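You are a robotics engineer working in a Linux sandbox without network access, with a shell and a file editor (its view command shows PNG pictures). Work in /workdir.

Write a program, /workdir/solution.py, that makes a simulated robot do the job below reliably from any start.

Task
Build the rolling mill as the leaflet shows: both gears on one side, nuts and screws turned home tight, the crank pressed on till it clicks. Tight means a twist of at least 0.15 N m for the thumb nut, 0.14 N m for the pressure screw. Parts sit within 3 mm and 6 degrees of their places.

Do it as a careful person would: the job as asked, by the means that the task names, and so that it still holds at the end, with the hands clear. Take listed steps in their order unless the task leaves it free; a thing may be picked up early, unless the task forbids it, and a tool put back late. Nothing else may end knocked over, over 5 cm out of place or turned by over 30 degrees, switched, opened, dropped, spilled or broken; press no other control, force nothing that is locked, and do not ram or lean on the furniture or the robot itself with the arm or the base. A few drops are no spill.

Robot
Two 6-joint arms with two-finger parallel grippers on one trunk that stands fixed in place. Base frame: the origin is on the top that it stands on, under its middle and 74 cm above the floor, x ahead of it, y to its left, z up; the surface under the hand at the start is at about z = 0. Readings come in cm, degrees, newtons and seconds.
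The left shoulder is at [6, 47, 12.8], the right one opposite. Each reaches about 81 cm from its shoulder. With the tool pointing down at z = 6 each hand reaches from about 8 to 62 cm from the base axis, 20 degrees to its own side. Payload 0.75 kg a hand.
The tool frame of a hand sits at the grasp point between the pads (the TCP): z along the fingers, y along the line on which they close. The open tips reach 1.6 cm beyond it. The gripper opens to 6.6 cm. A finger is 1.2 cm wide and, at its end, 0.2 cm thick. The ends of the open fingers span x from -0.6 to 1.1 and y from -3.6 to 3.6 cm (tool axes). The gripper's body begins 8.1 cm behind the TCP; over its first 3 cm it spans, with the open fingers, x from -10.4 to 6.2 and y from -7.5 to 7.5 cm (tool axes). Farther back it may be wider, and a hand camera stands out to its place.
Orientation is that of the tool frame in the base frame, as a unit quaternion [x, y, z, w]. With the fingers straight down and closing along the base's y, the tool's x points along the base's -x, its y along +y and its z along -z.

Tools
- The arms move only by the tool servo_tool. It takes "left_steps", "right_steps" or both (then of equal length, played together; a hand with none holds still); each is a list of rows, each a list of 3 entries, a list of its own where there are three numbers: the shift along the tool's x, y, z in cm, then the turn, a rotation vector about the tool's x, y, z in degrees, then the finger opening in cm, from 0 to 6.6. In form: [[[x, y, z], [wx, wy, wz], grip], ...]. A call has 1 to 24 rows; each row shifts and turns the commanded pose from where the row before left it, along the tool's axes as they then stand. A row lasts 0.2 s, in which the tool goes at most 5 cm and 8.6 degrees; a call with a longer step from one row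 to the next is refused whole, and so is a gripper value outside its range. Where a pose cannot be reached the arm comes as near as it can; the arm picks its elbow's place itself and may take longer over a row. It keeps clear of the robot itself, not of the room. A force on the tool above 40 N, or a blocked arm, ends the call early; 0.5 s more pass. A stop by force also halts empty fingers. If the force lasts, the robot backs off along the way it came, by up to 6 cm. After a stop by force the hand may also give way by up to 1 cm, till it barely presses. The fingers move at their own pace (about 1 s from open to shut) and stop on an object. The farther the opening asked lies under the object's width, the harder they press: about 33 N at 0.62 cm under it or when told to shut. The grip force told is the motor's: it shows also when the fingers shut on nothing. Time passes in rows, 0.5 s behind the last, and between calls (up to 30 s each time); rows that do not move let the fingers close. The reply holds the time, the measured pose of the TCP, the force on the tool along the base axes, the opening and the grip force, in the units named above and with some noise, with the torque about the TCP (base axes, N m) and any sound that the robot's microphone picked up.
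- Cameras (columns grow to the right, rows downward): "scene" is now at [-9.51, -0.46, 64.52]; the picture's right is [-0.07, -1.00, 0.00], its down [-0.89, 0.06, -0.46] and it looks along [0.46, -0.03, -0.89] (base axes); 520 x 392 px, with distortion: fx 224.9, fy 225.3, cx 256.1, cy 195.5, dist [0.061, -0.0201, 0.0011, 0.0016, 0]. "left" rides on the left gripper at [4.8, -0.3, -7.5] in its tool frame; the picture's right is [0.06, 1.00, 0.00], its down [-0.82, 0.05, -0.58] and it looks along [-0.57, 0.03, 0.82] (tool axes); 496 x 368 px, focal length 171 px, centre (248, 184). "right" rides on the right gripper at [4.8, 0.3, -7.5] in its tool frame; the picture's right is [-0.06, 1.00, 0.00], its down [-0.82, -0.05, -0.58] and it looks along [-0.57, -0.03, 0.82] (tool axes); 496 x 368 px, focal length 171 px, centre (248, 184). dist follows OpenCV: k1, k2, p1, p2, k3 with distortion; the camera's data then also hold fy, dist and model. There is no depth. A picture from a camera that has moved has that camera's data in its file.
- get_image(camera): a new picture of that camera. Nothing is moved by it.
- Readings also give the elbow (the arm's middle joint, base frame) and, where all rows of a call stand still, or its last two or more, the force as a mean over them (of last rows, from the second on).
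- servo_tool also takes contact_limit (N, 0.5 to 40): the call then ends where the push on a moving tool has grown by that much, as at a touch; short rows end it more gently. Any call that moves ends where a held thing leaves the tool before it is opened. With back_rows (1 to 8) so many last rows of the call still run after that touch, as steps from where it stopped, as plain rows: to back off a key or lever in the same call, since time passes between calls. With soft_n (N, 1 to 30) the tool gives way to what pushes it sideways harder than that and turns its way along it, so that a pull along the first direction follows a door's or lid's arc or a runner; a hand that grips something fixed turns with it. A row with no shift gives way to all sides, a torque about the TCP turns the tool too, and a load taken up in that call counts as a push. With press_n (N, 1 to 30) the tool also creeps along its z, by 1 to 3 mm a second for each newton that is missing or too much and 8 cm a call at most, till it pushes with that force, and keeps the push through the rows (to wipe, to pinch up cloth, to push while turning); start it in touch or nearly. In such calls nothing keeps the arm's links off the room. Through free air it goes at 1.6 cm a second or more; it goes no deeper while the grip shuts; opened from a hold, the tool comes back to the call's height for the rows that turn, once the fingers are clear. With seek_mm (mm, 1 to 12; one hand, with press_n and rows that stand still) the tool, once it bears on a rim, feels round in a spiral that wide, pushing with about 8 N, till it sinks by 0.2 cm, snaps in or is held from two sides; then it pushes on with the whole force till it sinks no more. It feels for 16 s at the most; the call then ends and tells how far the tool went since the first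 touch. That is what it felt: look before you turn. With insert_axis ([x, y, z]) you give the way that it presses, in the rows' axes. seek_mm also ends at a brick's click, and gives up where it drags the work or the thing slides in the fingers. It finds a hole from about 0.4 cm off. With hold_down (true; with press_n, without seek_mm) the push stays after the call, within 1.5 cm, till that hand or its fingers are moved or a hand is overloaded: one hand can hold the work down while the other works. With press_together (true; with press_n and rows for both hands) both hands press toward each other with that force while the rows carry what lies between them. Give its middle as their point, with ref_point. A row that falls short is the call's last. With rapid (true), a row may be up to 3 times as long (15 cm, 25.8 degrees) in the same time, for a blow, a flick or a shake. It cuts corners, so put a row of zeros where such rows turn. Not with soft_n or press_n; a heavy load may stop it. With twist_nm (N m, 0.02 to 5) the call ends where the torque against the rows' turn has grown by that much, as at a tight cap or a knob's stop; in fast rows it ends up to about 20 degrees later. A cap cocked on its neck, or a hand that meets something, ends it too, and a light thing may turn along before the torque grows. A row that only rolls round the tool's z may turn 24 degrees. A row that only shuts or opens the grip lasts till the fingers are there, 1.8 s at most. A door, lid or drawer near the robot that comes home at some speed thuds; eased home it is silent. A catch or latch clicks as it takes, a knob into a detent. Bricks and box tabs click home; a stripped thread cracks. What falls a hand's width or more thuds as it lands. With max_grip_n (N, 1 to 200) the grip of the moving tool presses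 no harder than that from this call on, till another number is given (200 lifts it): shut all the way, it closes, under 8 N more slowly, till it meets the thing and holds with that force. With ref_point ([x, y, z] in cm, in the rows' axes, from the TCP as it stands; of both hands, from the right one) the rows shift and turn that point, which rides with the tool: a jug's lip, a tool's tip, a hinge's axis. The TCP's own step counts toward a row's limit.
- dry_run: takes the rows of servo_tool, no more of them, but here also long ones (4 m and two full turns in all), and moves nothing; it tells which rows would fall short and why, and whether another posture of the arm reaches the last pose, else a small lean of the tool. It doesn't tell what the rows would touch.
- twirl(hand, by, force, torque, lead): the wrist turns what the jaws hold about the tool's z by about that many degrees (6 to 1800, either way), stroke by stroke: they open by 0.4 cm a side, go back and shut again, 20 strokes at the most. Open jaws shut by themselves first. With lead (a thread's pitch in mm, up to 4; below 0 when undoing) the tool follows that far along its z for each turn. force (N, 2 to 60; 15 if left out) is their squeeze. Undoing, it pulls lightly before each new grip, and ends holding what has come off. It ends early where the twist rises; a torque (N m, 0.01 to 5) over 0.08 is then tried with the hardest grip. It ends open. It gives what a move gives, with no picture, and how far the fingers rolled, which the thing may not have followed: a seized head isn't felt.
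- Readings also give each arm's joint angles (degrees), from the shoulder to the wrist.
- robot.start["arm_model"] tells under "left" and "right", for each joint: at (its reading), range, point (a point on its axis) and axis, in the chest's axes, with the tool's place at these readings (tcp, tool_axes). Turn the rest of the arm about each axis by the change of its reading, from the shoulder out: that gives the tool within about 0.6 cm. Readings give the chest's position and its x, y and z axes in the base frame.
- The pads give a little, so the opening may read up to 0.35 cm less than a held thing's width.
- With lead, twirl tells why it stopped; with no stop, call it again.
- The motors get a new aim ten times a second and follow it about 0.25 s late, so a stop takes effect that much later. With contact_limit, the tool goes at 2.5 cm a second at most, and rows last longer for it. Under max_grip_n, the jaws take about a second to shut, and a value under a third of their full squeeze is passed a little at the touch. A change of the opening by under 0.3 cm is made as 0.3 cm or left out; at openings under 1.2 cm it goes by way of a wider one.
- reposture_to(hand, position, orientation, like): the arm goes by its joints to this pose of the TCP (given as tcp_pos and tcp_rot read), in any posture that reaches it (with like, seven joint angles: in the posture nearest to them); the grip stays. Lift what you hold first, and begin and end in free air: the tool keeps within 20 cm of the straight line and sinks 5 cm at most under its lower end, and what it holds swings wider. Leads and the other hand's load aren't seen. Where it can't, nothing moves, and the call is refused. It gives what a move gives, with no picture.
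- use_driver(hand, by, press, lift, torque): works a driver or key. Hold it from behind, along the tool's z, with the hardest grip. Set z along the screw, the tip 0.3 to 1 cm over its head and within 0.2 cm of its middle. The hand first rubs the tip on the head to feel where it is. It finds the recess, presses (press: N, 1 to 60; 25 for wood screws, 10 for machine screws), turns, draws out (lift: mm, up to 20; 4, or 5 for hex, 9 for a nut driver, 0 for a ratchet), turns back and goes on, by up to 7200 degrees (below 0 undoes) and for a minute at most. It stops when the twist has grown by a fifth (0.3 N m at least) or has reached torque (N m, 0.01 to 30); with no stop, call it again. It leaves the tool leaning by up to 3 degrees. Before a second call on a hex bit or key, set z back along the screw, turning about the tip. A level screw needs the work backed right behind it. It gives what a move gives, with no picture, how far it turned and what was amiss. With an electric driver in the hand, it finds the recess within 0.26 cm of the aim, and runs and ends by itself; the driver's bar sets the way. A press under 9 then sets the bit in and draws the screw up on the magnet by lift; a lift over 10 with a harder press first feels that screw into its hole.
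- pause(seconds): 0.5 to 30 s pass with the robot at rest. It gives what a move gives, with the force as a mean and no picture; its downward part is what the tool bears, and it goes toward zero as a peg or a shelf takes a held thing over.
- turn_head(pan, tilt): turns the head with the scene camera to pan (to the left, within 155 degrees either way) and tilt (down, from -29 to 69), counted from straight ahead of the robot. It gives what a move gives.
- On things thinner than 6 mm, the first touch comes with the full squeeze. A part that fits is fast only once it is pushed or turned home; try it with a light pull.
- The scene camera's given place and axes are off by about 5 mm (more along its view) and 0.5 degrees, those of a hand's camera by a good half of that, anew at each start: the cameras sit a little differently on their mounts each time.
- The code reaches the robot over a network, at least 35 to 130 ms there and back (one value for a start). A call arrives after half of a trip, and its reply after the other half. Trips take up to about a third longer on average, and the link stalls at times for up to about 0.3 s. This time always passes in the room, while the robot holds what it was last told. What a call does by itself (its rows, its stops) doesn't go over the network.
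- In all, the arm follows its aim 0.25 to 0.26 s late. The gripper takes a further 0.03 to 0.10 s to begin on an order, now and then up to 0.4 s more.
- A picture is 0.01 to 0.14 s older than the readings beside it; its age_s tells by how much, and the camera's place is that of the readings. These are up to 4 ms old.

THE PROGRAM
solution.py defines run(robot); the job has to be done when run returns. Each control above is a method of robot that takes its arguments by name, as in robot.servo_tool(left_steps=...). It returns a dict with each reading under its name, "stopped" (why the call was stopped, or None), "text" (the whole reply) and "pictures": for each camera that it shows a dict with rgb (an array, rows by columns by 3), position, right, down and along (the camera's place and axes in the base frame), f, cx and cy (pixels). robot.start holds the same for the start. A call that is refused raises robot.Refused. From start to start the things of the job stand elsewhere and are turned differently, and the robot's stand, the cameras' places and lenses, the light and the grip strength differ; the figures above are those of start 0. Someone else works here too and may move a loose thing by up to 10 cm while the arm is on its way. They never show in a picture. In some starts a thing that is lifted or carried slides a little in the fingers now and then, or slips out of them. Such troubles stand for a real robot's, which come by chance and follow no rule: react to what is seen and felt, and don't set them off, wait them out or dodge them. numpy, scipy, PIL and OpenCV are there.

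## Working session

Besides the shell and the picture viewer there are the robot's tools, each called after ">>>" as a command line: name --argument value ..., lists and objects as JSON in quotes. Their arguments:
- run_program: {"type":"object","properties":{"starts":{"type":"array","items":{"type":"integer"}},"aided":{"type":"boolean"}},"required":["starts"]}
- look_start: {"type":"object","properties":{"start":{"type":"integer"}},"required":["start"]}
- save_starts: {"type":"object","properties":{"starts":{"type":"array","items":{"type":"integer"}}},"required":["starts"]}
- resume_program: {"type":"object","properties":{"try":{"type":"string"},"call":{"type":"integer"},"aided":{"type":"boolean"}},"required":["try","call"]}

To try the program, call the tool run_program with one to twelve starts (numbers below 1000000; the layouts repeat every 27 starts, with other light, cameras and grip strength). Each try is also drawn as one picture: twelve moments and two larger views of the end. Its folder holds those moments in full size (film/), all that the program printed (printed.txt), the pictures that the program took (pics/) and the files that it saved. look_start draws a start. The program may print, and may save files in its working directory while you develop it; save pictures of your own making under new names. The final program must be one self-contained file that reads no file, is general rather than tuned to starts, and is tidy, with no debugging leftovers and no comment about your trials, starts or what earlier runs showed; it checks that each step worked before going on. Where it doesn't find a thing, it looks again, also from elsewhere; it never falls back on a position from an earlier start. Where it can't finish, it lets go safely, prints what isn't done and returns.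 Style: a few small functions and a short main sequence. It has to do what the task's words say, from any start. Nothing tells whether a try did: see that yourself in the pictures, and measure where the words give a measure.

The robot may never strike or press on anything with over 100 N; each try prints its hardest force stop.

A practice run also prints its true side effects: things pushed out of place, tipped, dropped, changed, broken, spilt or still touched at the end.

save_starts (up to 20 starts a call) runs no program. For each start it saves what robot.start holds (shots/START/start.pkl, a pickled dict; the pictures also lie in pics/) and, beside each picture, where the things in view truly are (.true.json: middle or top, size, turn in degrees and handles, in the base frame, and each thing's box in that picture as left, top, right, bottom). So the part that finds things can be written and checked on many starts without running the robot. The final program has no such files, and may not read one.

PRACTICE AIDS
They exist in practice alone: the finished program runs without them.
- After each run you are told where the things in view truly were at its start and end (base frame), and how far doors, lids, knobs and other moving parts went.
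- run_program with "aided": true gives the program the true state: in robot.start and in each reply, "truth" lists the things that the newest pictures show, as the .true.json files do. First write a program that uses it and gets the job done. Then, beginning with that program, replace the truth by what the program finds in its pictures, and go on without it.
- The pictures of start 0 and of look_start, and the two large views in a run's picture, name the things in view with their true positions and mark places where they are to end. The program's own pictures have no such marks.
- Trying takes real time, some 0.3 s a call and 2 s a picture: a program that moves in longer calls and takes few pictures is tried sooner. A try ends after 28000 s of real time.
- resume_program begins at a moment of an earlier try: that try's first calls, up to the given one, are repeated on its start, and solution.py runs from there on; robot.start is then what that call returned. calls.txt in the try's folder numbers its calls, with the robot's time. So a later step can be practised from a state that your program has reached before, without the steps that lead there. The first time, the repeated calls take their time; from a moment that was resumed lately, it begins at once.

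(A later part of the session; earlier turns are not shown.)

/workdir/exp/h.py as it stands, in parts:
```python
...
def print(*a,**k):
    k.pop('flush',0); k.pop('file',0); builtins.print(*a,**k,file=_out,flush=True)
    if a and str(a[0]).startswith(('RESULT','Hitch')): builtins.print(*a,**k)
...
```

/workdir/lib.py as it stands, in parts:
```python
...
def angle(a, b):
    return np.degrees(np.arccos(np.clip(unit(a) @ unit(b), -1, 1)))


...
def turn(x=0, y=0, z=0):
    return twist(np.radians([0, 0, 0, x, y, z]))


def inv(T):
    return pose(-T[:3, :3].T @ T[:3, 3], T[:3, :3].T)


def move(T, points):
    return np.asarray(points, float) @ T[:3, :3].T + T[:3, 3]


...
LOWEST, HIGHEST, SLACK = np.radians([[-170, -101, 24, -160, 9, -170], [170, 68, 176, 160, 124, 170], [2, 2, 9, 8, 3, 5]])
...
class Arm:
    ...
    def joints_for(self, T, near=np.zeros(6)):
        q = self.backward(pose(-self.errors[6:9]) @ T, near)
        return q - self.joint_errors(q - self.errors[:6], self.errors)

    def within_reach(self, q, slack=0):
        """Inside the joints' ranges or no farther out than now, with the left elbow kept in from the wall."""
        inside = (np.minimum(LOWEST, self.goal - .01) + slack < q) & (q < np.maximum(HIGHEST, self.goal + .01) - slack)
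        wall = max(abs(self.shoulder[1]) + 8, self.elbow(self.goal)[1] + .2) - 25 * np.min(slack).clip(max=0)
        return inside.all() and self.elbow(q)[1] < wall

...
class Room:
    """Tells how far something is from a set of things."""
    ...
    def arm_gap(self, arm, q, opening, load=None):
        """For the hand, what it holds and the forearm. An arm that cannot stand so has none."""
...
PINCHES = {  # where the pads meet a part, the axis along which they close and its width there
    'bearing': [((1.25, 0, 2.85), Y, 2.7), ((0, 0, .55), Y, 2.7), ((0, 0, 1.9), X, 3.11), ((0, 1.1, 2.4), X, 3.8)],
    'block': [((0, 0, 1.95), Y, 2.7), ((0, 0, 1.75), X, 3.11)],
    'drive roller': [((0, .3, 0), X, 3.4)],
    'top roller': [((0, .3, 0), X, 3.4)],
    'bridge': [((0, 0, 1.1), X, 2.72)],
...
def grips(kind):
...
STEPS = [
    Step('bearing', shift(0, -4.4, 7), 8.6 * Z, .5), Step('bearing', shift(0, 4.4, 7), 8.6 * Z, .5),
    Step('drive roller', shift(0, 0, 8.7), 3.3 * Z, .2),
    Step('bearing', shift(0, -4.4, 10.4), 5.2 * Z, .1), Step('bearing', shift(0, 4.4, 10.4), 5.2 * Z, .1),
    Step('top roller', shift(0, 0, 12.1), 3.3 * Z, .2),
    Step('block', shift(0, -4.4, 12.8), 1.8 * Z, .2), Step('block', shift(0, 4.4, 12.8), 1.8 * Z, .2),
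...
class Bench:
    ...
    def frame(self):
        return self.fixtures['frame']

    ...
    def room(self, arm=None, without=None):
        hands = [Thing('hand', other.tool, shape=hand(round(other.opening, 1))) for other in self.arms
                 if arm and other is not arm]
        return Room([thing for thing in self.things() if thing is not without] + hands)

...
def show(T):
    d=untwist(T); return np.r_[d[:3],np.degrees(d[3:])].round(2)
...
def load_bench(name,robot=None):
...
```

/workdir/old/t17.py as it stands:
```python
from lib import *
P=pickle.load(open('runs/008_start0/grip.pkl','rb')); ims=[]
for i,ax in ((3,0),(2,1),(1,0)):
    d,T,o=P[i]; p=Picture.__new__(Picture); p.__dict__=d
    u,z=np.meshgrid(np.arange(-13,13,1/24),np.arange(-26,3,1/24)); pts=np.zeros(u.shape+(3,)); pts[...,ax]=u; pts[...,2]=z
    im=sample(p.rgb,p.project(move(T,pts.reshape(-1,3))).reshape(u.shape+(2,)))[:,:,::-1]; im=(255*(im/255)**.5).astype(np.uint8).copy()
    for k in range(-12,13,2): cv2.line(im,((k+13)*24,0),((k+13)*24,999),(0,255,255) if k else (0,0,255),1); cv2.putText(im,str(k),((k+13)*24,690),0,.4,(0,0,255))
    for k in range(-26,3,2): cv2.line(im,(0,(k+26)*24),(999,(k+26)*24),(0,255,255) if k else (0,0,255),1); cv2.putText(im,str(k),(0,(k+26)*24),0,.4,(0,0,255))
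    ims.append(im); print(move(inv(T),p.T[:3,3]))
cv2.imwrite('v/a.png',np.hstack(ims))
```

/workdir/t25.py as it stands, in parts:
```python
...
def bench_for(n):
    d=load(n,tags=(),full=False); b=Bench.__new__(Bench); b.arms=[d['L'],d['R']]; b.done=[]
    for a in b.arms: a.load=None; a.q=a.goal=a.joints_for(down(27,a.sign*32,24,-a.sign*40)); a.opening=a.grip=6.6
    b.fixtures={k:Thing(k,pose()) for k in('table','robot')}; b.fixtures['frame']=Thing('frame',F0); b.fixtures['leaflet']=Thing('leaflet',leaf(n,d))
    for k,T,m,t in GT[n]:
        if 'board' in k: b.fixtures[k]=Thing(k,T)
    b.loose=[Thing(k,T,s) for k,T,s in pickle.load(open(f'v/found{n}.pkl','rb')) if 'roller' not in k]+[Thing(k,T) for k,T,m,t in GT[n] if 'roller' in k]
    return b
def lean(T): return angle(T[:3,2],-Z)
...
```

View /workdir/v/a.png

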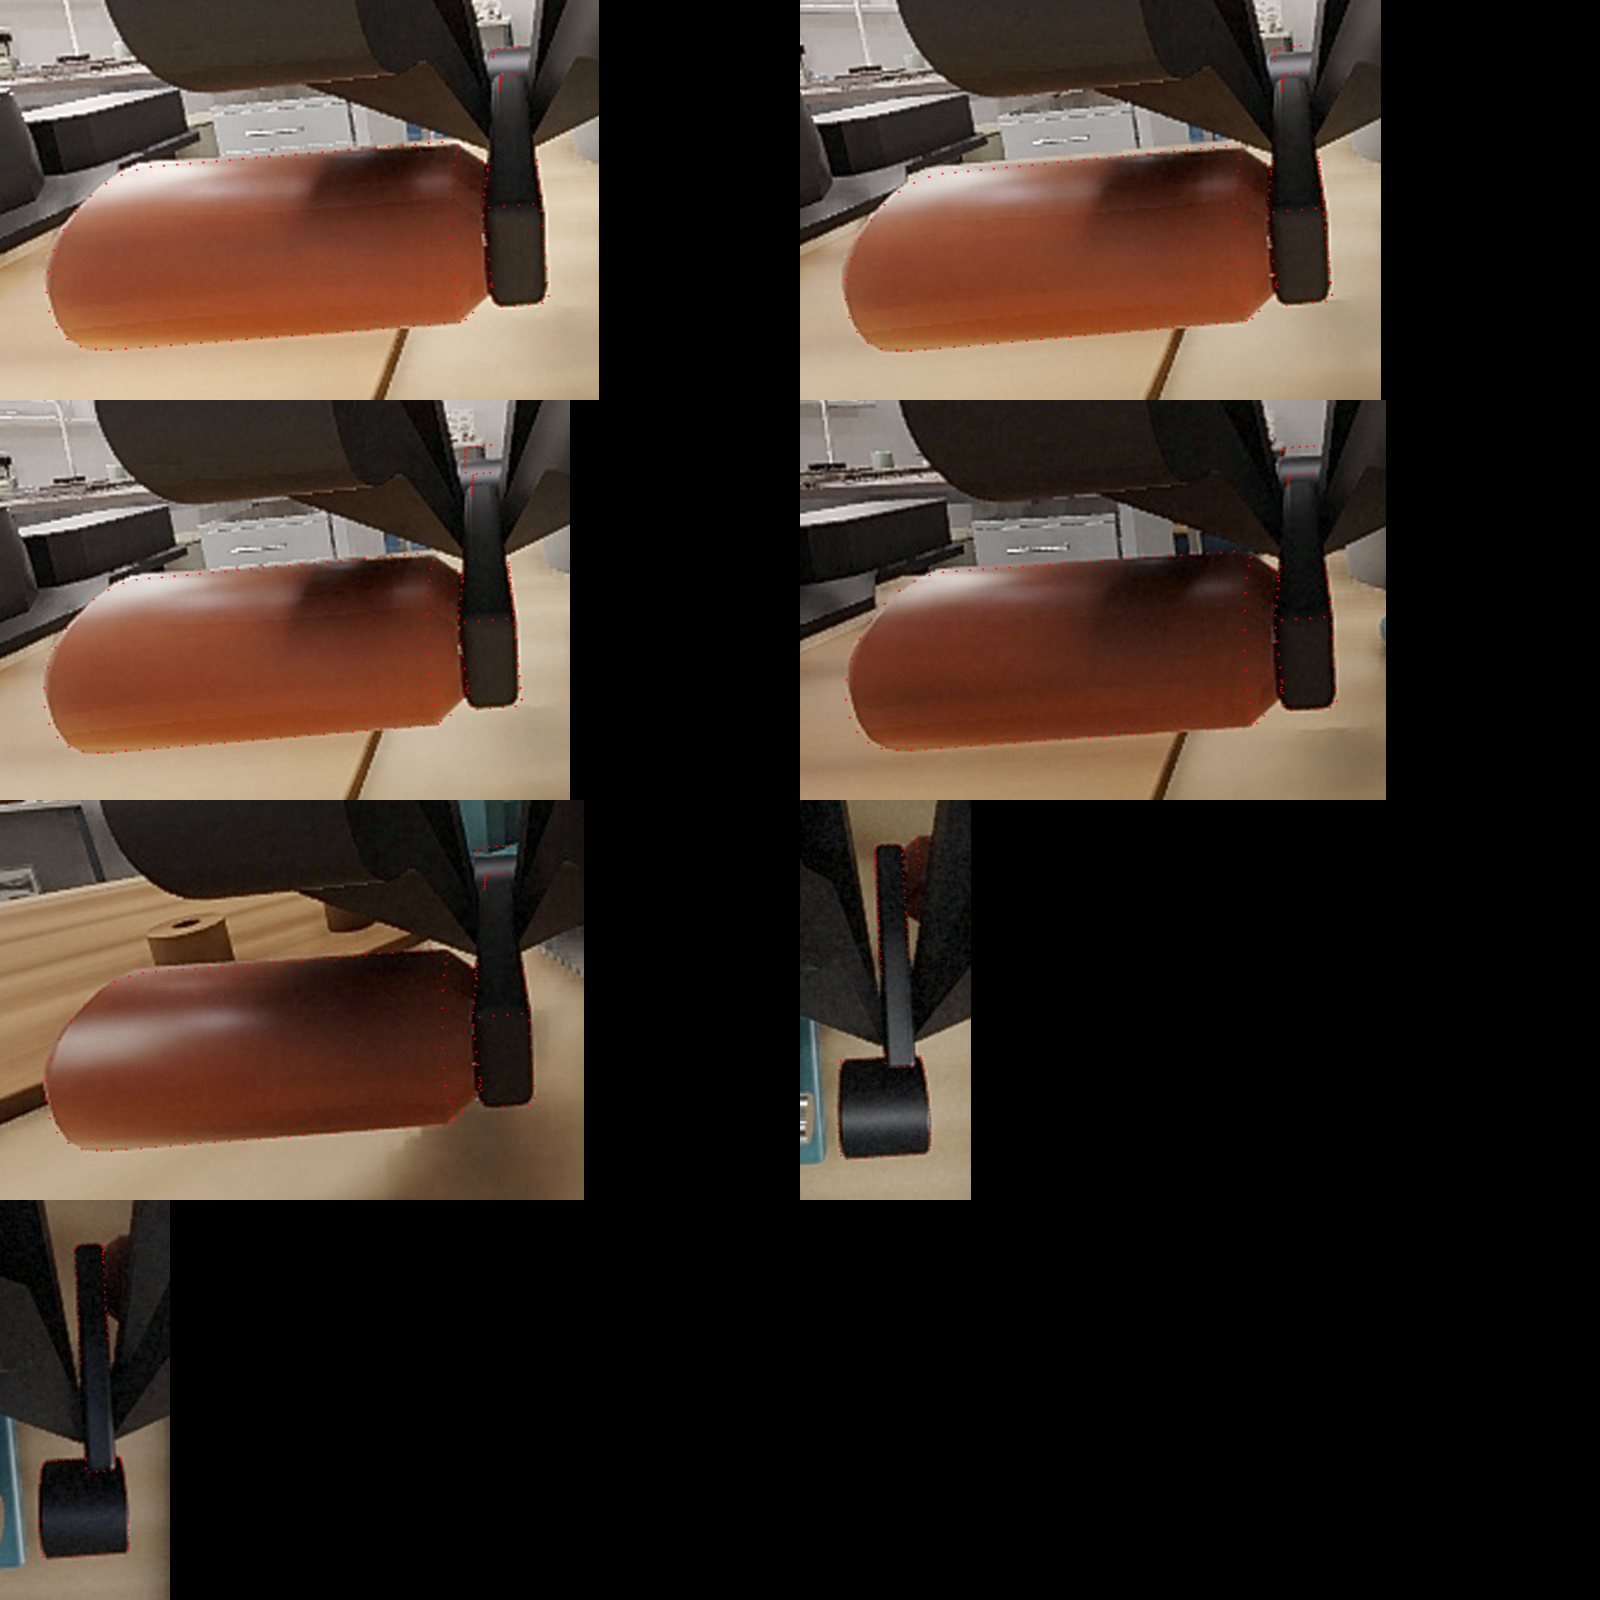

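```bash
cd /workdir; export OMP_NUM_THREADS=1 OPENBLAS_NUM_THREADS=1; cat > t48.py <<'E'
from t25 import *
import lib
for n in (6,14,18,22,'r18'):
  b=bench_for(n) if n!='r18' else load_bench('runs/038_start18/c1258.pkl'); b.done=STEPS[:13]; b.loose=[]; a=b.arms[1]; room=b.room(); print(n,show(b.fixtures['leaflet'].T))
  for x in (2.8,3.2):
    lib.PINCHES['crank']=[((x,0,1.485),Z,.71)]; grips.cache_clear(); rows=[]
    for g in grips('crank'):
        if move(inv(g.G),Z)[0]>0:
          for sp in range(0,360,5):
            T=b.frame.T@STEPS[13].place@turn(z=sp); tool=T@g.G; q=a.joints_for(tool)
            if lean(tool)<70 and a.within_reach(q,SLACK):
                gap=room.arm_gap(a,q,.7)
                if gap>0: rows.append((float(round(gap,2)),round(lean(tool)),round(np.degrees(np.arctan2(T[2,0],T[0,0]))),round(angle(g.G[:3,2],X)),float(round(Room([b.fixtures['leaflet']]).arm_gap(a,q,.7),1))))
    print('  ',x,*[max([t for t in rows if t[1]==L],default='') for L in range(25,66,5)])
E
python3 t48.py
```

```text
6 [ 44.7  10.1   0.    0.    0.  -11. ]
   2.8   (0.04, 35, -5, 120, 0.3)      
   3.2  (0.1, 30, -10, 110, 1.0)    (0.02, 50, -30, 110, 0.0)   
14 [ 44.4  10.8   0.    0.    0.  -13. ]
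   2.8   (0.04, 35, -175, 120, 2.0)      
   3.2  (0.1, 30, -170, 110, 2.0)       
18 [ 46.6   6.6   0.    0.    0.  -15. ]
   2.8   (0.04, 35, -5, 120, 1.5) (0.18, 40, -10, 120, 0.3)     
   3.2  (0.1, 30, -10, 110, 2.0) (0.18, 35, -15, 110, 1.0)      
22 [42.8  1.5  0.   0.   0.   3. ]
   2.8   (0.04, 35, -5, 120, 1.9) (0.18, 40, -10, 120, 0.7)     
   3.2  (0.1, 30, -10, 110, 2.0) (0.18, 35, -15, 110, 1.4) (0.22, 40, -20, 110, 0.2)     
r18 [ 46.98   6.4    0.     0.     0.   -15.13]
   2.8   (0.04, 35, -5, 120, 1.8) (0.18, 40, -10, 120, 0.6)     
   3.2  (0.1, 30, -10, 110, 2.0) (0.18, 35, -15, 110, 1.3) (0.09, 40, -20, 110, 0.1)     
```

```bash
cd /workdir && ls && wc -l src/*.py && cat build.sh && cat sub.py
```

```text
build.sh
data.py
ed.py
exp
explib.py
geo.py
kin.py
lib.py
mon.sh
mont.py
old
parts.py
pics
putmlp.py
runs
shots
solution.py
src
start0
sub.py
t1.py
t10.py
t11.py
t12.py
t13.py
t14.py
t15.py
t16.py
t17.py
t18.py
t19.py
t2.py
t20.py
t21.py
t22.py
t23.py
t24.py
t25.py
t26.py
t27.py
t28.py
t29.py
t3.py
t30.py
t31.py
t32.py
t33.py
t34.py
t35.py
t36.py
t37.py
t38.py
t39.py
t4.py
t40.py
t41.py
t42.py
t43.py
t44.py
t45.py
t46.py
t47.py
t48.py
t49.py
t5.py
t50.py
t6.py
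t7.py
t8.py
t9.py
v
vw.py
  139 src/a_geom.py
   86 src/b_models.py
  218 src/c_vision.py
  217 src/d_arm.py
   57 src/dev.py
  132 src/e_find.py
  190 src/f_plan.py
  155 src/g_bench.py
  204 src/h_skills.py
  116 src/i_fasten.py
   59 src/y_main.py
   16 src/z_run.py
 1589 total
#!/bin/bash
# build.sh exp.py : development build; without argument: the final program
cd /workdir
if [ -z "$1" ]; then cat src/[a-z]_*.py > solution.py; else cat src/[a-y]_*.py src/dev.py "$@" > solution.py; fi
cat src/[a-y]_*.py src/dev.py > lib.py
python3 -c "import ast;ast.parse(open('solution.py').read())"
def sub(f,a,b):
    f='/workdir/'+f; s=open(f).read(); assert s.count(a)==1,(f,a,s.count(a)); open(f,'w').write(s.replace(a,b))
```

```bash
cd /workdir && cat src/a_geom.py src/b_models.py src/c_vision.py
```

```text
"""Builds the rolling mill with two arms. Lengths are in cm; poses are 4x4 matrices."""
from collections import namedtuple
from functools import lru_cache
from itertools import cycle, islice, product

import cv2
import numpy as np
from scipy import ndimage
from scipy.optimize import least_squares
from scipy.spatial import ConvexHull
from scipy.spatial.transform import Rotation

# ---------------------------------------------------------------- geometry

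X, Y, Z = np.eye(3)
RNG = np.random.default_rng(0)


class Trouble(Exception):
    """A step did not work."""


def norm(v):
    return np.linalg.norm(v, axis=-1)


def unit(v):
    return np.asarray(v, float) / np.maximum(norm(v), 1e-12)[..., None]


def angle(a, b):
    return np.degrees(np.arccos(np.clip(unit(a) @ unit(b), -1, 1)))


def pose(p=(0, 0, 0), R=np.eye(3)):
    T = np.eye(4)
    T[:3, :3], T[:3, 3] = R, p
    return T


def twist(d):
    """The pose for a shift and a rotation vector."""
    return pose(d[:3], cv2.Rodrigues(np.array(d[3:], float))[0])


def untwist(T):
    return np.r_[T[:3, 3], Rotation.from_matrix(T[:3, :3]).as_rotvec()]


def shift(x=0, y=0, z=0):
    return pose([x, y, z])


def turn(x=0, y=0, z=0):
    return twist(np.radians([0, 0, 0, x, y, z]))


def inv(T):
    return pose(-T[:3, :3].T @ T[:3, 3], T[:3, :3].T)


def move(T, points):
    return np.asarray(points, float) @ T[:3, :3].T + T[:3, 3]


def spins(axis, step):
    return [turn(*axis * a) for a in range(0, 360, step)]


def axes(p, z, y):
    """The pose at p with this z axis and its y axis as near to y as can be."""
    x = unit(np.cross(y, z))
    return pose(p, np.c_[x, np.cross(unit(z), x), unit(z)])


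def box(xs, ys, zs):
    return np.array([[x, y, z] for x in xs for y in ys for z in zs], float)


def prism(polygon, span, axis):
    return np.vstack([np.insert(np.array(polygon, float), axis, s, 1) for s in span])


def rod(radii, span, axis=2, at=(0, 0), sides=20):
    a = np.arange(sides) * 2 * np.pi / sides
    ring = np.c_[np.cos(a), np.sin(a)] * 2 / (1 + np.cos(np.pi / sides))
    return np.vstack([prism(ring * r + at, [s], axis) for r, s in zip(np.broadcast_to(radii, len(span)), span)])


def mirrored(solids, axis):
    return solids + [s * (1 - 2 * np.eye(3)[axis]) for s in solids]


class Shape:
    """A union of convex solids, each of one colour, with points sampled along its edges."""

    def __init__(self, solids, colours=0, step=.2):
        self.solids, self.corners, self.colours = solids, np.vstack(solids), np.broadcast_to(colours, len(solids))
        self.centre = (self.corners.min(0) + self.corners.max(0)) / 2
        self.radius = norm(self.corners - self.centre).max()
        self.planes, rows = [], []
        for corners in solids:
            hull = ConvexHull(corners)
            normals = hull.equations[:, :3]
            self.planes.append(np.unique(hull.equations.round(5), axis=0))
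            for (f, k), g in np.ndenumerate(hull.neighbors):
                if g > f and normals[f] @ normals[g] < .9999:
                    a, b = corners[np.delete(hull.simplices[f], k)]
                    n = max(1, round(norm(b - a) / step))
                    rows += [[a + (i + .5) / n * (b - a), unit(b - a), normals[f], normals[g]] for i in range(n)]
        p, t, n1, n2 = np.array(rows).transpose(1, 0, 2)
        cos = (n1 * n2).sum(1)[:, None]
        d1, d2 = .02 * unit(cos * n1 - n2), .02 * unit(cos * n2 - n1)
        c1, c2, e1, e2 = (self.depth(p + d) > 0 for d in (d1 + n1 / 200, d2 + n2 / 200, n1 / 40 - d1, n2 / 40 - d2))
        keep = (~c1 & ~c2) | (~c1 & e1) | (~c2 & e2)
        self.edges = np.stack([p, t, n1, n2], 1)[keep]
        self.skin = np.vstack([self.corners, self.edges[:, 0]])
        self.girth = len(self.seen_from(self.centre + [20, 30, 60])[0])

    def depth(self, points):
        """How deep each point lies inside (negative outside)."""
        return np.max([-(points @ q[:, :3].T + q[:, 3]).max(1) for q in self.planes], 0)

    def hides(self, eye, points):
        points, hit = np.asarray(points), np.zeros(len(points), bool)
        for q in self.planes:
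            rate = (points - eye) @ q[:, :3].T
            t = -(q[:, :3] @ eye + q[:, 3] + .015) / np.where(np.abs(rate) < 1e-9, 1e-9, rate)
            hit |= np.where(rate < 0, t, 0).max(1).clip(0) < np.where(rate >= 0, t, 1).min(1).clip(max=1)
        return hit

    def seen_from(self, eye):
        """The edge samples that show from there, and which of them are rims."""
        p, _, n1, n2 = self.edges.transpose(1, 0, 2)
        a, b = (n1 * (eye - p)).sum(1), (n2 * (eye - p)).sum(1)
        k = np.flatnonzero((a * b < 0) | (((n1 * n2).sum(1) < .7) & (np.maximum(a, b) > 0)))
        k = k[~self.hides(eye, p[k])]
        return self.edges[k], (a * b < 0)[k]


# ---------------------------------------------------------------- the kit and the hand

def flanges(z0, z1):
    return mirrored(mirrored([box([1.555, 1.9], [1.07, 1.35], [z0, z1])], 1), 0)


def bearing_solids():
    groove = [(0, .92), (.39, 1.02), (.68, 1.31), (.78, 1.7)]
    wall = [(.78, 0), (1.555, 0), (1.555, 3.4), (1.03, 3.4), (.78, 3.1)]
    halves = [wall] + [[(p[0], 0), (q[0], 0), p, q] for p, q in zip(groove, groove[1:])]
    return mirrored([prism(h, [-1.35, 1.35], 1) for h in halves], 0) + flanges(0, 3.4)


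def roller_solids(end):
    return [rod(1.7, [-2.9, 2.9], 1), rod(.75, [end, 6.08], 1, sides=14), rod(1.77, [6.08, 7.22], 1)]


def frame_solids():
    rounding = ((0, .35), (.1, .1), (.35, 0), (1.05, 0), (1.3, .1), (1.4, .35))
    plate = np.vstack([box([e - 7.5, 7.5 - e], [e - 6.6, 6.6 - e], [z]) for z, e in rounding])
    cheek = [box([-3.58, 3.58], [3.43, 5.37], [1.4, 7])] + mirrored([box([1.62, 3.58], [3.43, 5.37], [7, 15.6])], 0)
    pins = [rod(.3 if x * y < 0 else .25, [15.6, 17.8 if x * y < 0 else 16.6], 2, (x, y), 10)
            for x in (-2.6, 2.6) for y in (-4.4, 4.4)]
    return [plate, box([-3, 3], [-3.43, 3.43], [1.4, 5.2])] + mirrored(cheek, 1) + pins


def cradles():
    return mirrored([box([x + s * .85, x + s * 1.55], [3.6, 5.2], [.8, 3.2]) for x in (-8.5, -2) for s in (-1, 1)], 1)


TABLE, WOOD, BRONZE, BRASS, BLACK, PALE, RED, TEAL = range(8)
SHAPES = {
    'table': Shape([box([-7, 80], [-62, 62], [-3, 0])], TABLE, 20),
    'frame': Shape(frame_solids(), [TEAL] * 8 + [PALE] * 4, .3),
    'fittings board': Shape([box([-13, 13], [-10.5, 10.5], [0, .8])]
                            + [rod(1.2, [.8, 3], 2, (9.5, y), 12) for y in (.8, 7.2)], WOOD, .4),
    'roller board': Shape([box([-12, 12], [-9.5, 9.5], [0, .8])] + cradles(), WOOD, .4),
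    'leaflet': Shape([prism([(-9.65, 0), (-9.35, 0), (5, 26.5), (4.7, 26.5)], [-21, 21], 1),
                      box([-9.4, 9.65], [-21, 21], [0, .3])], PALE, .6),
    'robot': Shape([rod(5, [0, 4]), rod(3.8, [4, 9]), np.vstack([rod(3, [9]), rod(3, [40], 2, (-6, 0))])] + mirrored(
        [move(shift(6, 47) @ turn(z=22.5), rod(10.6, [0, 1], sides=8)), rod([6.5, 6.5, 6], [1, 8, 16], 2, (6, 47), 12)], 1),
        BLACK, .5),
    'bearing': Shape(bearing_solids(), BRONZE, .15),
    'block': Shape([box([-1.555, 1.555], [-1.35, 1.35], [1, 2.2]), box([-.75, .75], [-1.35, 1.35], [0, 1])]
                   + flanges(1, 2.2), BLACK, .15),
    'drive roller': Shape(roller_solids(-6.17) + [rod(.56, [-7.7, -6.17], 1, sides=12)], [PALE, PALE, BLACK, PALE]),
    'top roller': Shape(roller_solids(-5.8), [PALE, PALE, BLACK]),
    'bridge': Shape([box([-1.36, 1.36], [-3.3, 3.3], [0, 1.4])] + mirrored(
        [box([-3.6, 3.6], [3.3, 5.5], [0, 1.4]), rod(.82, [1.4, 1.8], 2, (0, 4.4), 16)], 1), [TEAL] + [TEAL, BRASS] * 2),
    'nut': Shape([rod(.8, [0, .35], sides=16), rod(1.1, [.35, 1.41], sides=16)]
                 + [rod(.3, [z, z + .03], sides=8) for z in (-.03, 1.41)], BRASS, .15),
    'screw': Shape([rod([.3, .4, .4], [0, .1, 4.8], sides=12), rod(1.5, [4.8, 5.8]), rod(1.22, [5.8, 6])],
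                   [PALE, PALE, RED], .15),
    'crank': Shape([rod(1.17, [0, 2.05]), box([1, 6.75], [-.73, .73], [1.13, 1.84]),
                    rod([.8, 1.17, 1.17, .8], [1.9, 2.2, 6.95, 7.25], 2, (6, 0), 16)], [BLACK, BLACK, RED]),
}
SHAPES['bridged frame'] = Shape(frame_solids() + [s + 15.6 * Z for s in SHAPES['bridge'].solids],
                                [*SHAPES['frame'].colours, *SHAPES['bridge'].colours], .3)

FINGER = np.vstack([box([-.15, .88], [0, .06], [1.63]), box([-1.52, 1.67], [.38, 2.06], [-2.53])])
FINGER_ROOT = np.vstack([rod(1, [.38, 6], 1, (.9, -3.8), 12), box([-2.1], [.25, 6], [-3.2]),
                         box([-2.5, 1.9], [.2, 6], [-7])])


def fingers(opening, solids=(FINGER, FINGER_ROOT)):
    return mirrored([s + Y * opening / 2 for s in solids], 1)


@lru_cache(None)
def hand(opening):
    """What a hand can bump into things with: fingers, rail, two cameras and wrist."""
    root = box([-2.4, 2.8], [.4, 2.7], [-5.5, -8])
    finger = [np.vstack([FINGER, box([-.25, .95], [.22], [1.6])]), np.vstack([FINGER[4:], root])]
    body = [box([-2.7, 2.7], [-7.5, 7.5], [-7.7, -12]), box([2.7, 6.3], [-1.9, 1.9], [-7.3, -11]),
            box([-11.6, -2.7], [-2.3, 2.3], [-8.3, -14]), rod(4, [-12, -23], sides=8)]
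    return Shape(fingers(opening, finger) + body, BLACK, .45)


def fingertips(opening):
    """The edges of the fingers that show clearly in their own hand's camera."""
    tips = Shape(fingers(opening, [FINGER]), BLACK, .1)
    x, y, z = tips.edges[:, 0].T
    tips.edges = tips.edges[(z > -2.2) & ~((x > .9) & (np.abs(y) < opening / 2 + .39) & (z < .9))]
    return tips


# ---------------------------------------------------------------- pictures

# A small colour model: from a pixel's hue and brightness, against the table's, to the shares of the eight materials.
COLOUR_FEATURES = np.float32([
    [-.66, -1.02, .15, -2.14, -.24, 2.08, -.43, .54, -.76, -1.68],
    [-5.58, .26, -3.41, -2.01, -2.01, -2.85, .44, -3.97, -1.71, 1.7],
    [1.7, 4.19, -3.28, 1.7, 4.33, -2.11, 7.15, -4.34, -8.34, -.98],
    [.3, 2.56, -4, -1.13, -.14, -.8, -2.15, -2.46, -.17, -.78],
    [-.51, .3, -.3, .07, -.3, .31, .08, .46, .3, .28],
    [.12, .42, -.41, .18, .21, .03, -.2, 0, .2, -.36],
])
COLOUR_CLASSES = np.float32([
    [-2.5, 5, 3.4, -.5, -3.5, -1.7, -5.2, 2.1, -6.2, -3.9],
    [0, -2.7, -2.3, -.9, 1.2, 4.6, 2.3, -2.8, 1.6, 1.3],
    [-3.1, -1.7, -4.3, 1.4, .1, 1, -2.3, -3.8, -.1, 3.6],
    [-2.3, -4.9, -1.7, 1.3, -1.5, -2.5, -1.3, 1.9, 2.1, 1.6],
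    [2.7, .6, 2.3, 1.7, -.1, 1.6, 4.6, -.2, 1.7, .7],
    [3.2, 1.9, 2.1, -4, 2.3, -.7, .7, .9, -.7, -1],
    [1.5, 1.3, -2.3, -.6, 4.6, -1, .9, -.4, -.8, -.7],
    [.5, .5, 2.9, 1.5, -3.1, -1.4, .3, 2.3, 2.4, -1.6],
])


def colour_shares(image, wood):
    r, g, b = np.float32(np.log(image + 4) - wood).reshape(-1, 3).T
    light = np.float32([1, 3 * (wood[0] - wood[2] - .4), 3 * (wood.mean() - 4.8)]) @ COLOUR_FEATURES[[0, 4, 5]]
    hidden = COLOUR_FEATURES[1:4].T @ [r - b, 2 * r - 3 * g + b, (r + g + b) / 3] + light[:, None]
    odds = np.exp(COLOUR_CLASSES @ np.tanh(hidden))
    return (odds / odds.sum(0)).reshape(8, *image.shape[:2])


def sample(image, uv):
    uv = np.asarray(uv, np.float32)
    values = cv2.remap(image, uv.reshape(len(uv), -1, 2), None, cv2.INTER_LINEAR)
    return values.reshape(uv.shape[:-1] + image.shape[2:])


class Picture:
    """A picture with its camera's pose T; `free` marks the pixels that the hand does not cover."""

    def __init__(self, data):
        R = Rotation.from_matrix(np.c_[data['right'], data['down'], data['along']]).as_matrix()
        self.T, self.rgb = pose(data['position'], R), data['rgb']
        self.f = np.array([data['f'], data.get('fy', data['f'])])
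        self.c = np.array([data['cx'], data['cy']]) - .5
        self.dist = np.array(data.get('dist', np.zeros(5)), float)
        self.smooth = cv2.GaussianBlur(self.rgb.astype(np.float32), (0, 0), .6)
        self.free = np.ones(self.rgb.shape[:2], np.uint8)
        self.shares = None

    def wood_tone(self):
        """The colour of the lit table top, against which all other colours are judged."""
        uv = self.project(np.mgrid[0:45:.5, -40:40:.5, :1].reshape(3, -1).T)[:, None]
        tone = np.log(sample(self.smooth, uv)[sample(self.free, uv) > 0] + 4)
        tone = tone[np.abs(tone[:, 0] - tone[:, 2] - .65) < .55]
        return np.median(tone[tone.mean(1) > np.percentile(tone.mean(1), 60)], 0)

    def read_colours(self, wood):
        """Nothing can be told of black parts in front of the black robot."""
        self.shares = colour_shares(self.smooth, wood)
        self.shares[BLACK, self.silhouette(SHAPES['robot'].solids, pose()) > 0] = .5

    def project(self, points):
        p = (points - self.T[:3, 3]) @ self.T[:3, :3]
        xy = p[:, :2] / np.maximum(p[:, 2:], .1)
        if self.dist.any():
            k1, k2, p1, p2, _ = self.dist
            r = np.minimum((xy ** 2).sum(1, keepdims=True), 4)
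            xy = xy * (1 + r * (k1 + r * k2) + 2 * xy @ [[p2], [p1]]) + r * [p2, p1]
        return xy * self.f + self.c

    def sees(self, points):
        return sample(self.free, self.project(points)[:, None])[:, 0] > 0

    def paint(self, shape, T):
        """The shape's colour at each pixel of a window round it (-1 beside it), and the window's corner."""
        points = move(T, shape.corners)
        uv = self.project(points).clip(-400, 900)
        corner, cuts = np.floor(uv.min(0)) - 4, np.cumsum([0] + [len(s) for s in shape.solids])
        window = np.full((np.ceil(uv.max(0)) - corner + 5).astype(int)[::-1], -1, np.int16)
        pixels = np.round((uv - corner) * 8).astype(np.int32)
        for k in np.argsort(-np.add.reduceat(norm(points - self.T[:3, 3]), cuts[:-1]) / np.diff(cuts)):
            cv2.fillConvexPoly(window, cv2.convexHull(pixels[cuts[k]:cuts[k + 1]]), int(shape.colours[k]), shift=3)
        return window, corner

    def silhouette(self, solids, T):
        mask = np.zeros_like(self.free)
        for corners in solids:
            points = move(T, corners)
            if ((points - self.T[:3, 3]) @ self.T[:3, 2]).max() > .3:
                uv = np.round(self.project(points).clip(-3000, 3000) * 8).astype(np.int32)
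                cv2.fillConvexPoly(mask, cv2.convexHull(uv), 1, shift=3)
        return mask

    def crop(self, corner, size, colours):
        """A window of the free pixels and of these colours' shares."""
        return [cv2.warpAffine(layer, np.c_[np.eye(2), -corner], tuple(map(int, size[::-1])), flags=cv2.INTER_NEAREST)
                for layer in [self.free] + [self.shares[colour] for colour in colours]]

    def votes(self, shape, T, offsets):
        """For each offset of the shape: the pixels in it that have its colour, less those that have not."""
        window, corner = self.paint(shape, T)
        centre = move(T, shape.centre)
        shifts = self.project(centre + offsets) - self.project(centre[None])
        r = min(int(np.abs(shifts).max()) + 1, 80)
        free, *shares = self.crop(corner - r, np.add(window.shape, 2 * r), set(shape.colours))
        total = sum(cv2.matchTemplate((2 * share - 1) * free, np.float32(window == colour), cv2.TM_CCORR)
                    for colour, share in zip(set(shape.colours), shares))
        return sample(total, shifts[:, None] + r)[:, 0]

    def outline(self, shape, T, others=()):
        """The shape's visible edge points, their pixels, their outward normals there and which are rims."""
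        eye = self.T[:3, 3]
        edges, rim = shape.seen_from(move(inv(T), eye))
        if not len(edges):
            return np.zeros((0, 3)), np.zeros((0, 2)), np.zeros((0, 2)), rim
        p, t, n1, n2 = edges.transpose(1, 0, 2)
        uv, along, out = (self.project(move(T, p + .05 * d)) for d in (0, t, n1 + n2))
        normals = unit(along - uv) @ [[0, 1], [-1, 0]]
        normals *= np.where((normals * (out - uv)).sum(1) < 0, -1, 1)[:, None]
        depth = (move(T, p) - eye) @ self.T[:3, 2]
        ok = (depth > 1) & (norm(along - uv) * depth > .01 * self.f[0]) & self.sees(move(T, p))
        for other in others:
            ok &= ~other.shape.hides(move(inv(other.T), eye), move(inv(other.T) @ T, p))
        return p[ok], uv[ok], normals[ok], rim[ok]

    def nearest_edges(self, uv, normals, rim, colours, reach):
        """How far along each normal the nearest step in the picture lies, and how clear it is (0 to 1)."""
        r = max(2.5 * reach, 2)
        d = np.arange(-r - 1.5, r + 1.51, .5)
        lines = uv[:, None] + d[:, None] * normals[:, None]
        side = (normals @ [[0, 1], [-1, 0]])[:, None]
        profile = sum(sample(self.smooth, lines + k * side) for k in (-1, 0, 1)) / 3
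        g = norm(profile[:, 3:-1] - profile[:, 1:-3]) * (sample(self.free, lines[:, 2:-2]) > 0)
        before, here, after = g[:, :-2], g[:, 1:-1], g[:, 2:]
        clear = (here >= after) * (here > before) * here ** 2 / (here ** 2 + 25)
        weight = np.exp(-.3 * (d[3:-3] / reach) ** 2)
        if self.shares is not None:
            own = sum(sample(self.shares[colour], lines) for colour in set(colours))
            weight = weight * (1 + 3 * rim[:, None] * (own[:, :-6] - own[:, 6:]).clip(-.2, 1))
        k = np.arange(len(uv)), (clear * weight).argmax(1)
        fine = .25 * (before - after)[k] / np.minimum((before - 2 * here + after)[k], -1e-6)
        return d[3:-3][k[1]] + fine.clip(-.5, .5), clear[k]


Fit = namedtuple('Fit', 'T match evidence')  # match: the share of rims found; evidence: all edges found, less those missed


def fit(pictures, shape, T, spread=(2, 2, 2, .15, .15, .15), reaches=(4, 3, 2, 1.5, 1, 1), others=(), pivot=None):
    """Moves the shape from about T onto the pictures' edges. The spread of its shift and turn is along the pivot's axes."""
    T = twist(untwist(T))  # keeps rounding errors from growing over many fits
    P = inv(T) @ (pose(move(T, shape.centre)) if pivot is None else twist(untwist(pivot)))
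    start, prior = T @ P, np.diag(1 / np.square(spread))
    for reach in reaches:
        rows = []
        for picture in pictures:
            p, uv, normals, rim = picture.outline(shape, T, others)
            if len(p):
                C, p = inv(picture.T) @ T @ P, move(inv(P), p)
                seen = move(C, p)
                a = normals * picture.f / seen[:, 2:]
                G = np.c_[a, -(a * seen[:, :2]).sum(1) / seen[:, 2]] @ C[:3, :3]
                rows.append((np.c_[G, np.cross(p, G)], *picture.nearest_edges(uv, normals, rim, shape.colours, reach), rim))
        if sum(row[3].sum() for row in rows) < 10:
            return Fit(T, 0, 0)
        J, gap, clear, rim = map(np.concatenate, zip(*rows))
        off, step = untwist(inv(start) @ T @ P), np.zeros(6)
        for _ in range(4):
            weight = clear / (reach ** 2 + ((gap - J @ step) / .4) ** 2)
            step = np.linalg.solve(J.T @ (J * weight[:, None]) + prior, J.T @ (weight * gap) - prior @ off)
        T = T @ P @ twist(step) @ inv(P)
    miss = np.abs(gap - J @ step)
    return Fit(T, np.mean((clear * (miss < .7))[rim]), np.sum(clear * (miss < 1) - .25) / (shape.girth * len(pictures)))


def contrast(pictures, shape, T):
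    """How much more of the shape's colours there is in its outline than round it, up to 1."""
    sums = np.zeros((2, 2))
    for picture in pictures:
        window, corner = picture.paint(shape, T)
        free, *shares = picture.crop(corner, window.shape, set(shape.colours))
        near, far = (cv2.dilate(np.uint8(window >= 0), np.ones((k, k), np.uint8)) for k in (3, 9))
        own = sum(share * (window == colour) for colour, share in zip(set(shape.colours), shares))
        sums += [[(mask * free * values).sum(), (mask * free).sum()]
                 for mask, values in ((window >= 0, own), (far - near, sum(shares)))]
    return np.subtract(*(sums[:, 0] / (sums[:, 1] + 1)))


def score(pictures, shape, found):
    return (found.evidence + contrast(pictures, shape, found.T)) / 2


def lattice(reach, step):
    return np.stack(np.meshgrid(*(np.arange(-(r // step), r // step + 1) * step for r in reach)), -1).reshape(-1, 3)


def best_pose(pictures, shape, guesses, offsets, keep=4, **options):
    """Tries each guess with each offset by its colours and fits the best of them. Gives pose and score."""
    votes = np.array([sum(picture.votes(shape, T, offsets) for picture in pictures) for T in guesses])
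    fits = [fit(pictures, shape, pose(offsets[votes[k].argmax()]) @ guesses[k], **options)
            for k in np.argsort(-votes.max(1))[:keep]]
    return max(((f.T, score(pictures, shape, f)) for f in fits), key=lambda found: found[1])


def colour_spots(pictures, colours, size, grid, known):
    """The places in a grid that most pictures show in these colours, the likeliest first, besides the known solids."""
    points, total, weights = grid.reshape(-1, 3), 0, 0
    for picture in pictures:
        uv = picture.project(points).reshape(len(grid), -1, 2)
        explained = picture.silhouette(known, pose())
        weight = sample(picture.free * (1 - cv2.dilate(explained, np.ones((5, 5), np.uint8))), uv).ravel()
        weight = weight / np.maximum(norm(points - picture.T[:3, 3]), 20) ** 3
        total, weights = total + weight * sample(picture.shares[colours].sum(0), uv).ravel(), weights + weight
    value = (total / (weights + .3 * 20. ** -3)) ** 2
    value = ndimage.gaussian_filter(value.reshape(grid.shape[:3]), size / norm(points[1] - points[0]), mode='constant')
    peaks = np.flatnonzero((value == ndimage.maximum_filter(value, 5)) & (value > .08))
    return points[peaks[np.argsort(-value.ravel()[peaks])]]
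```

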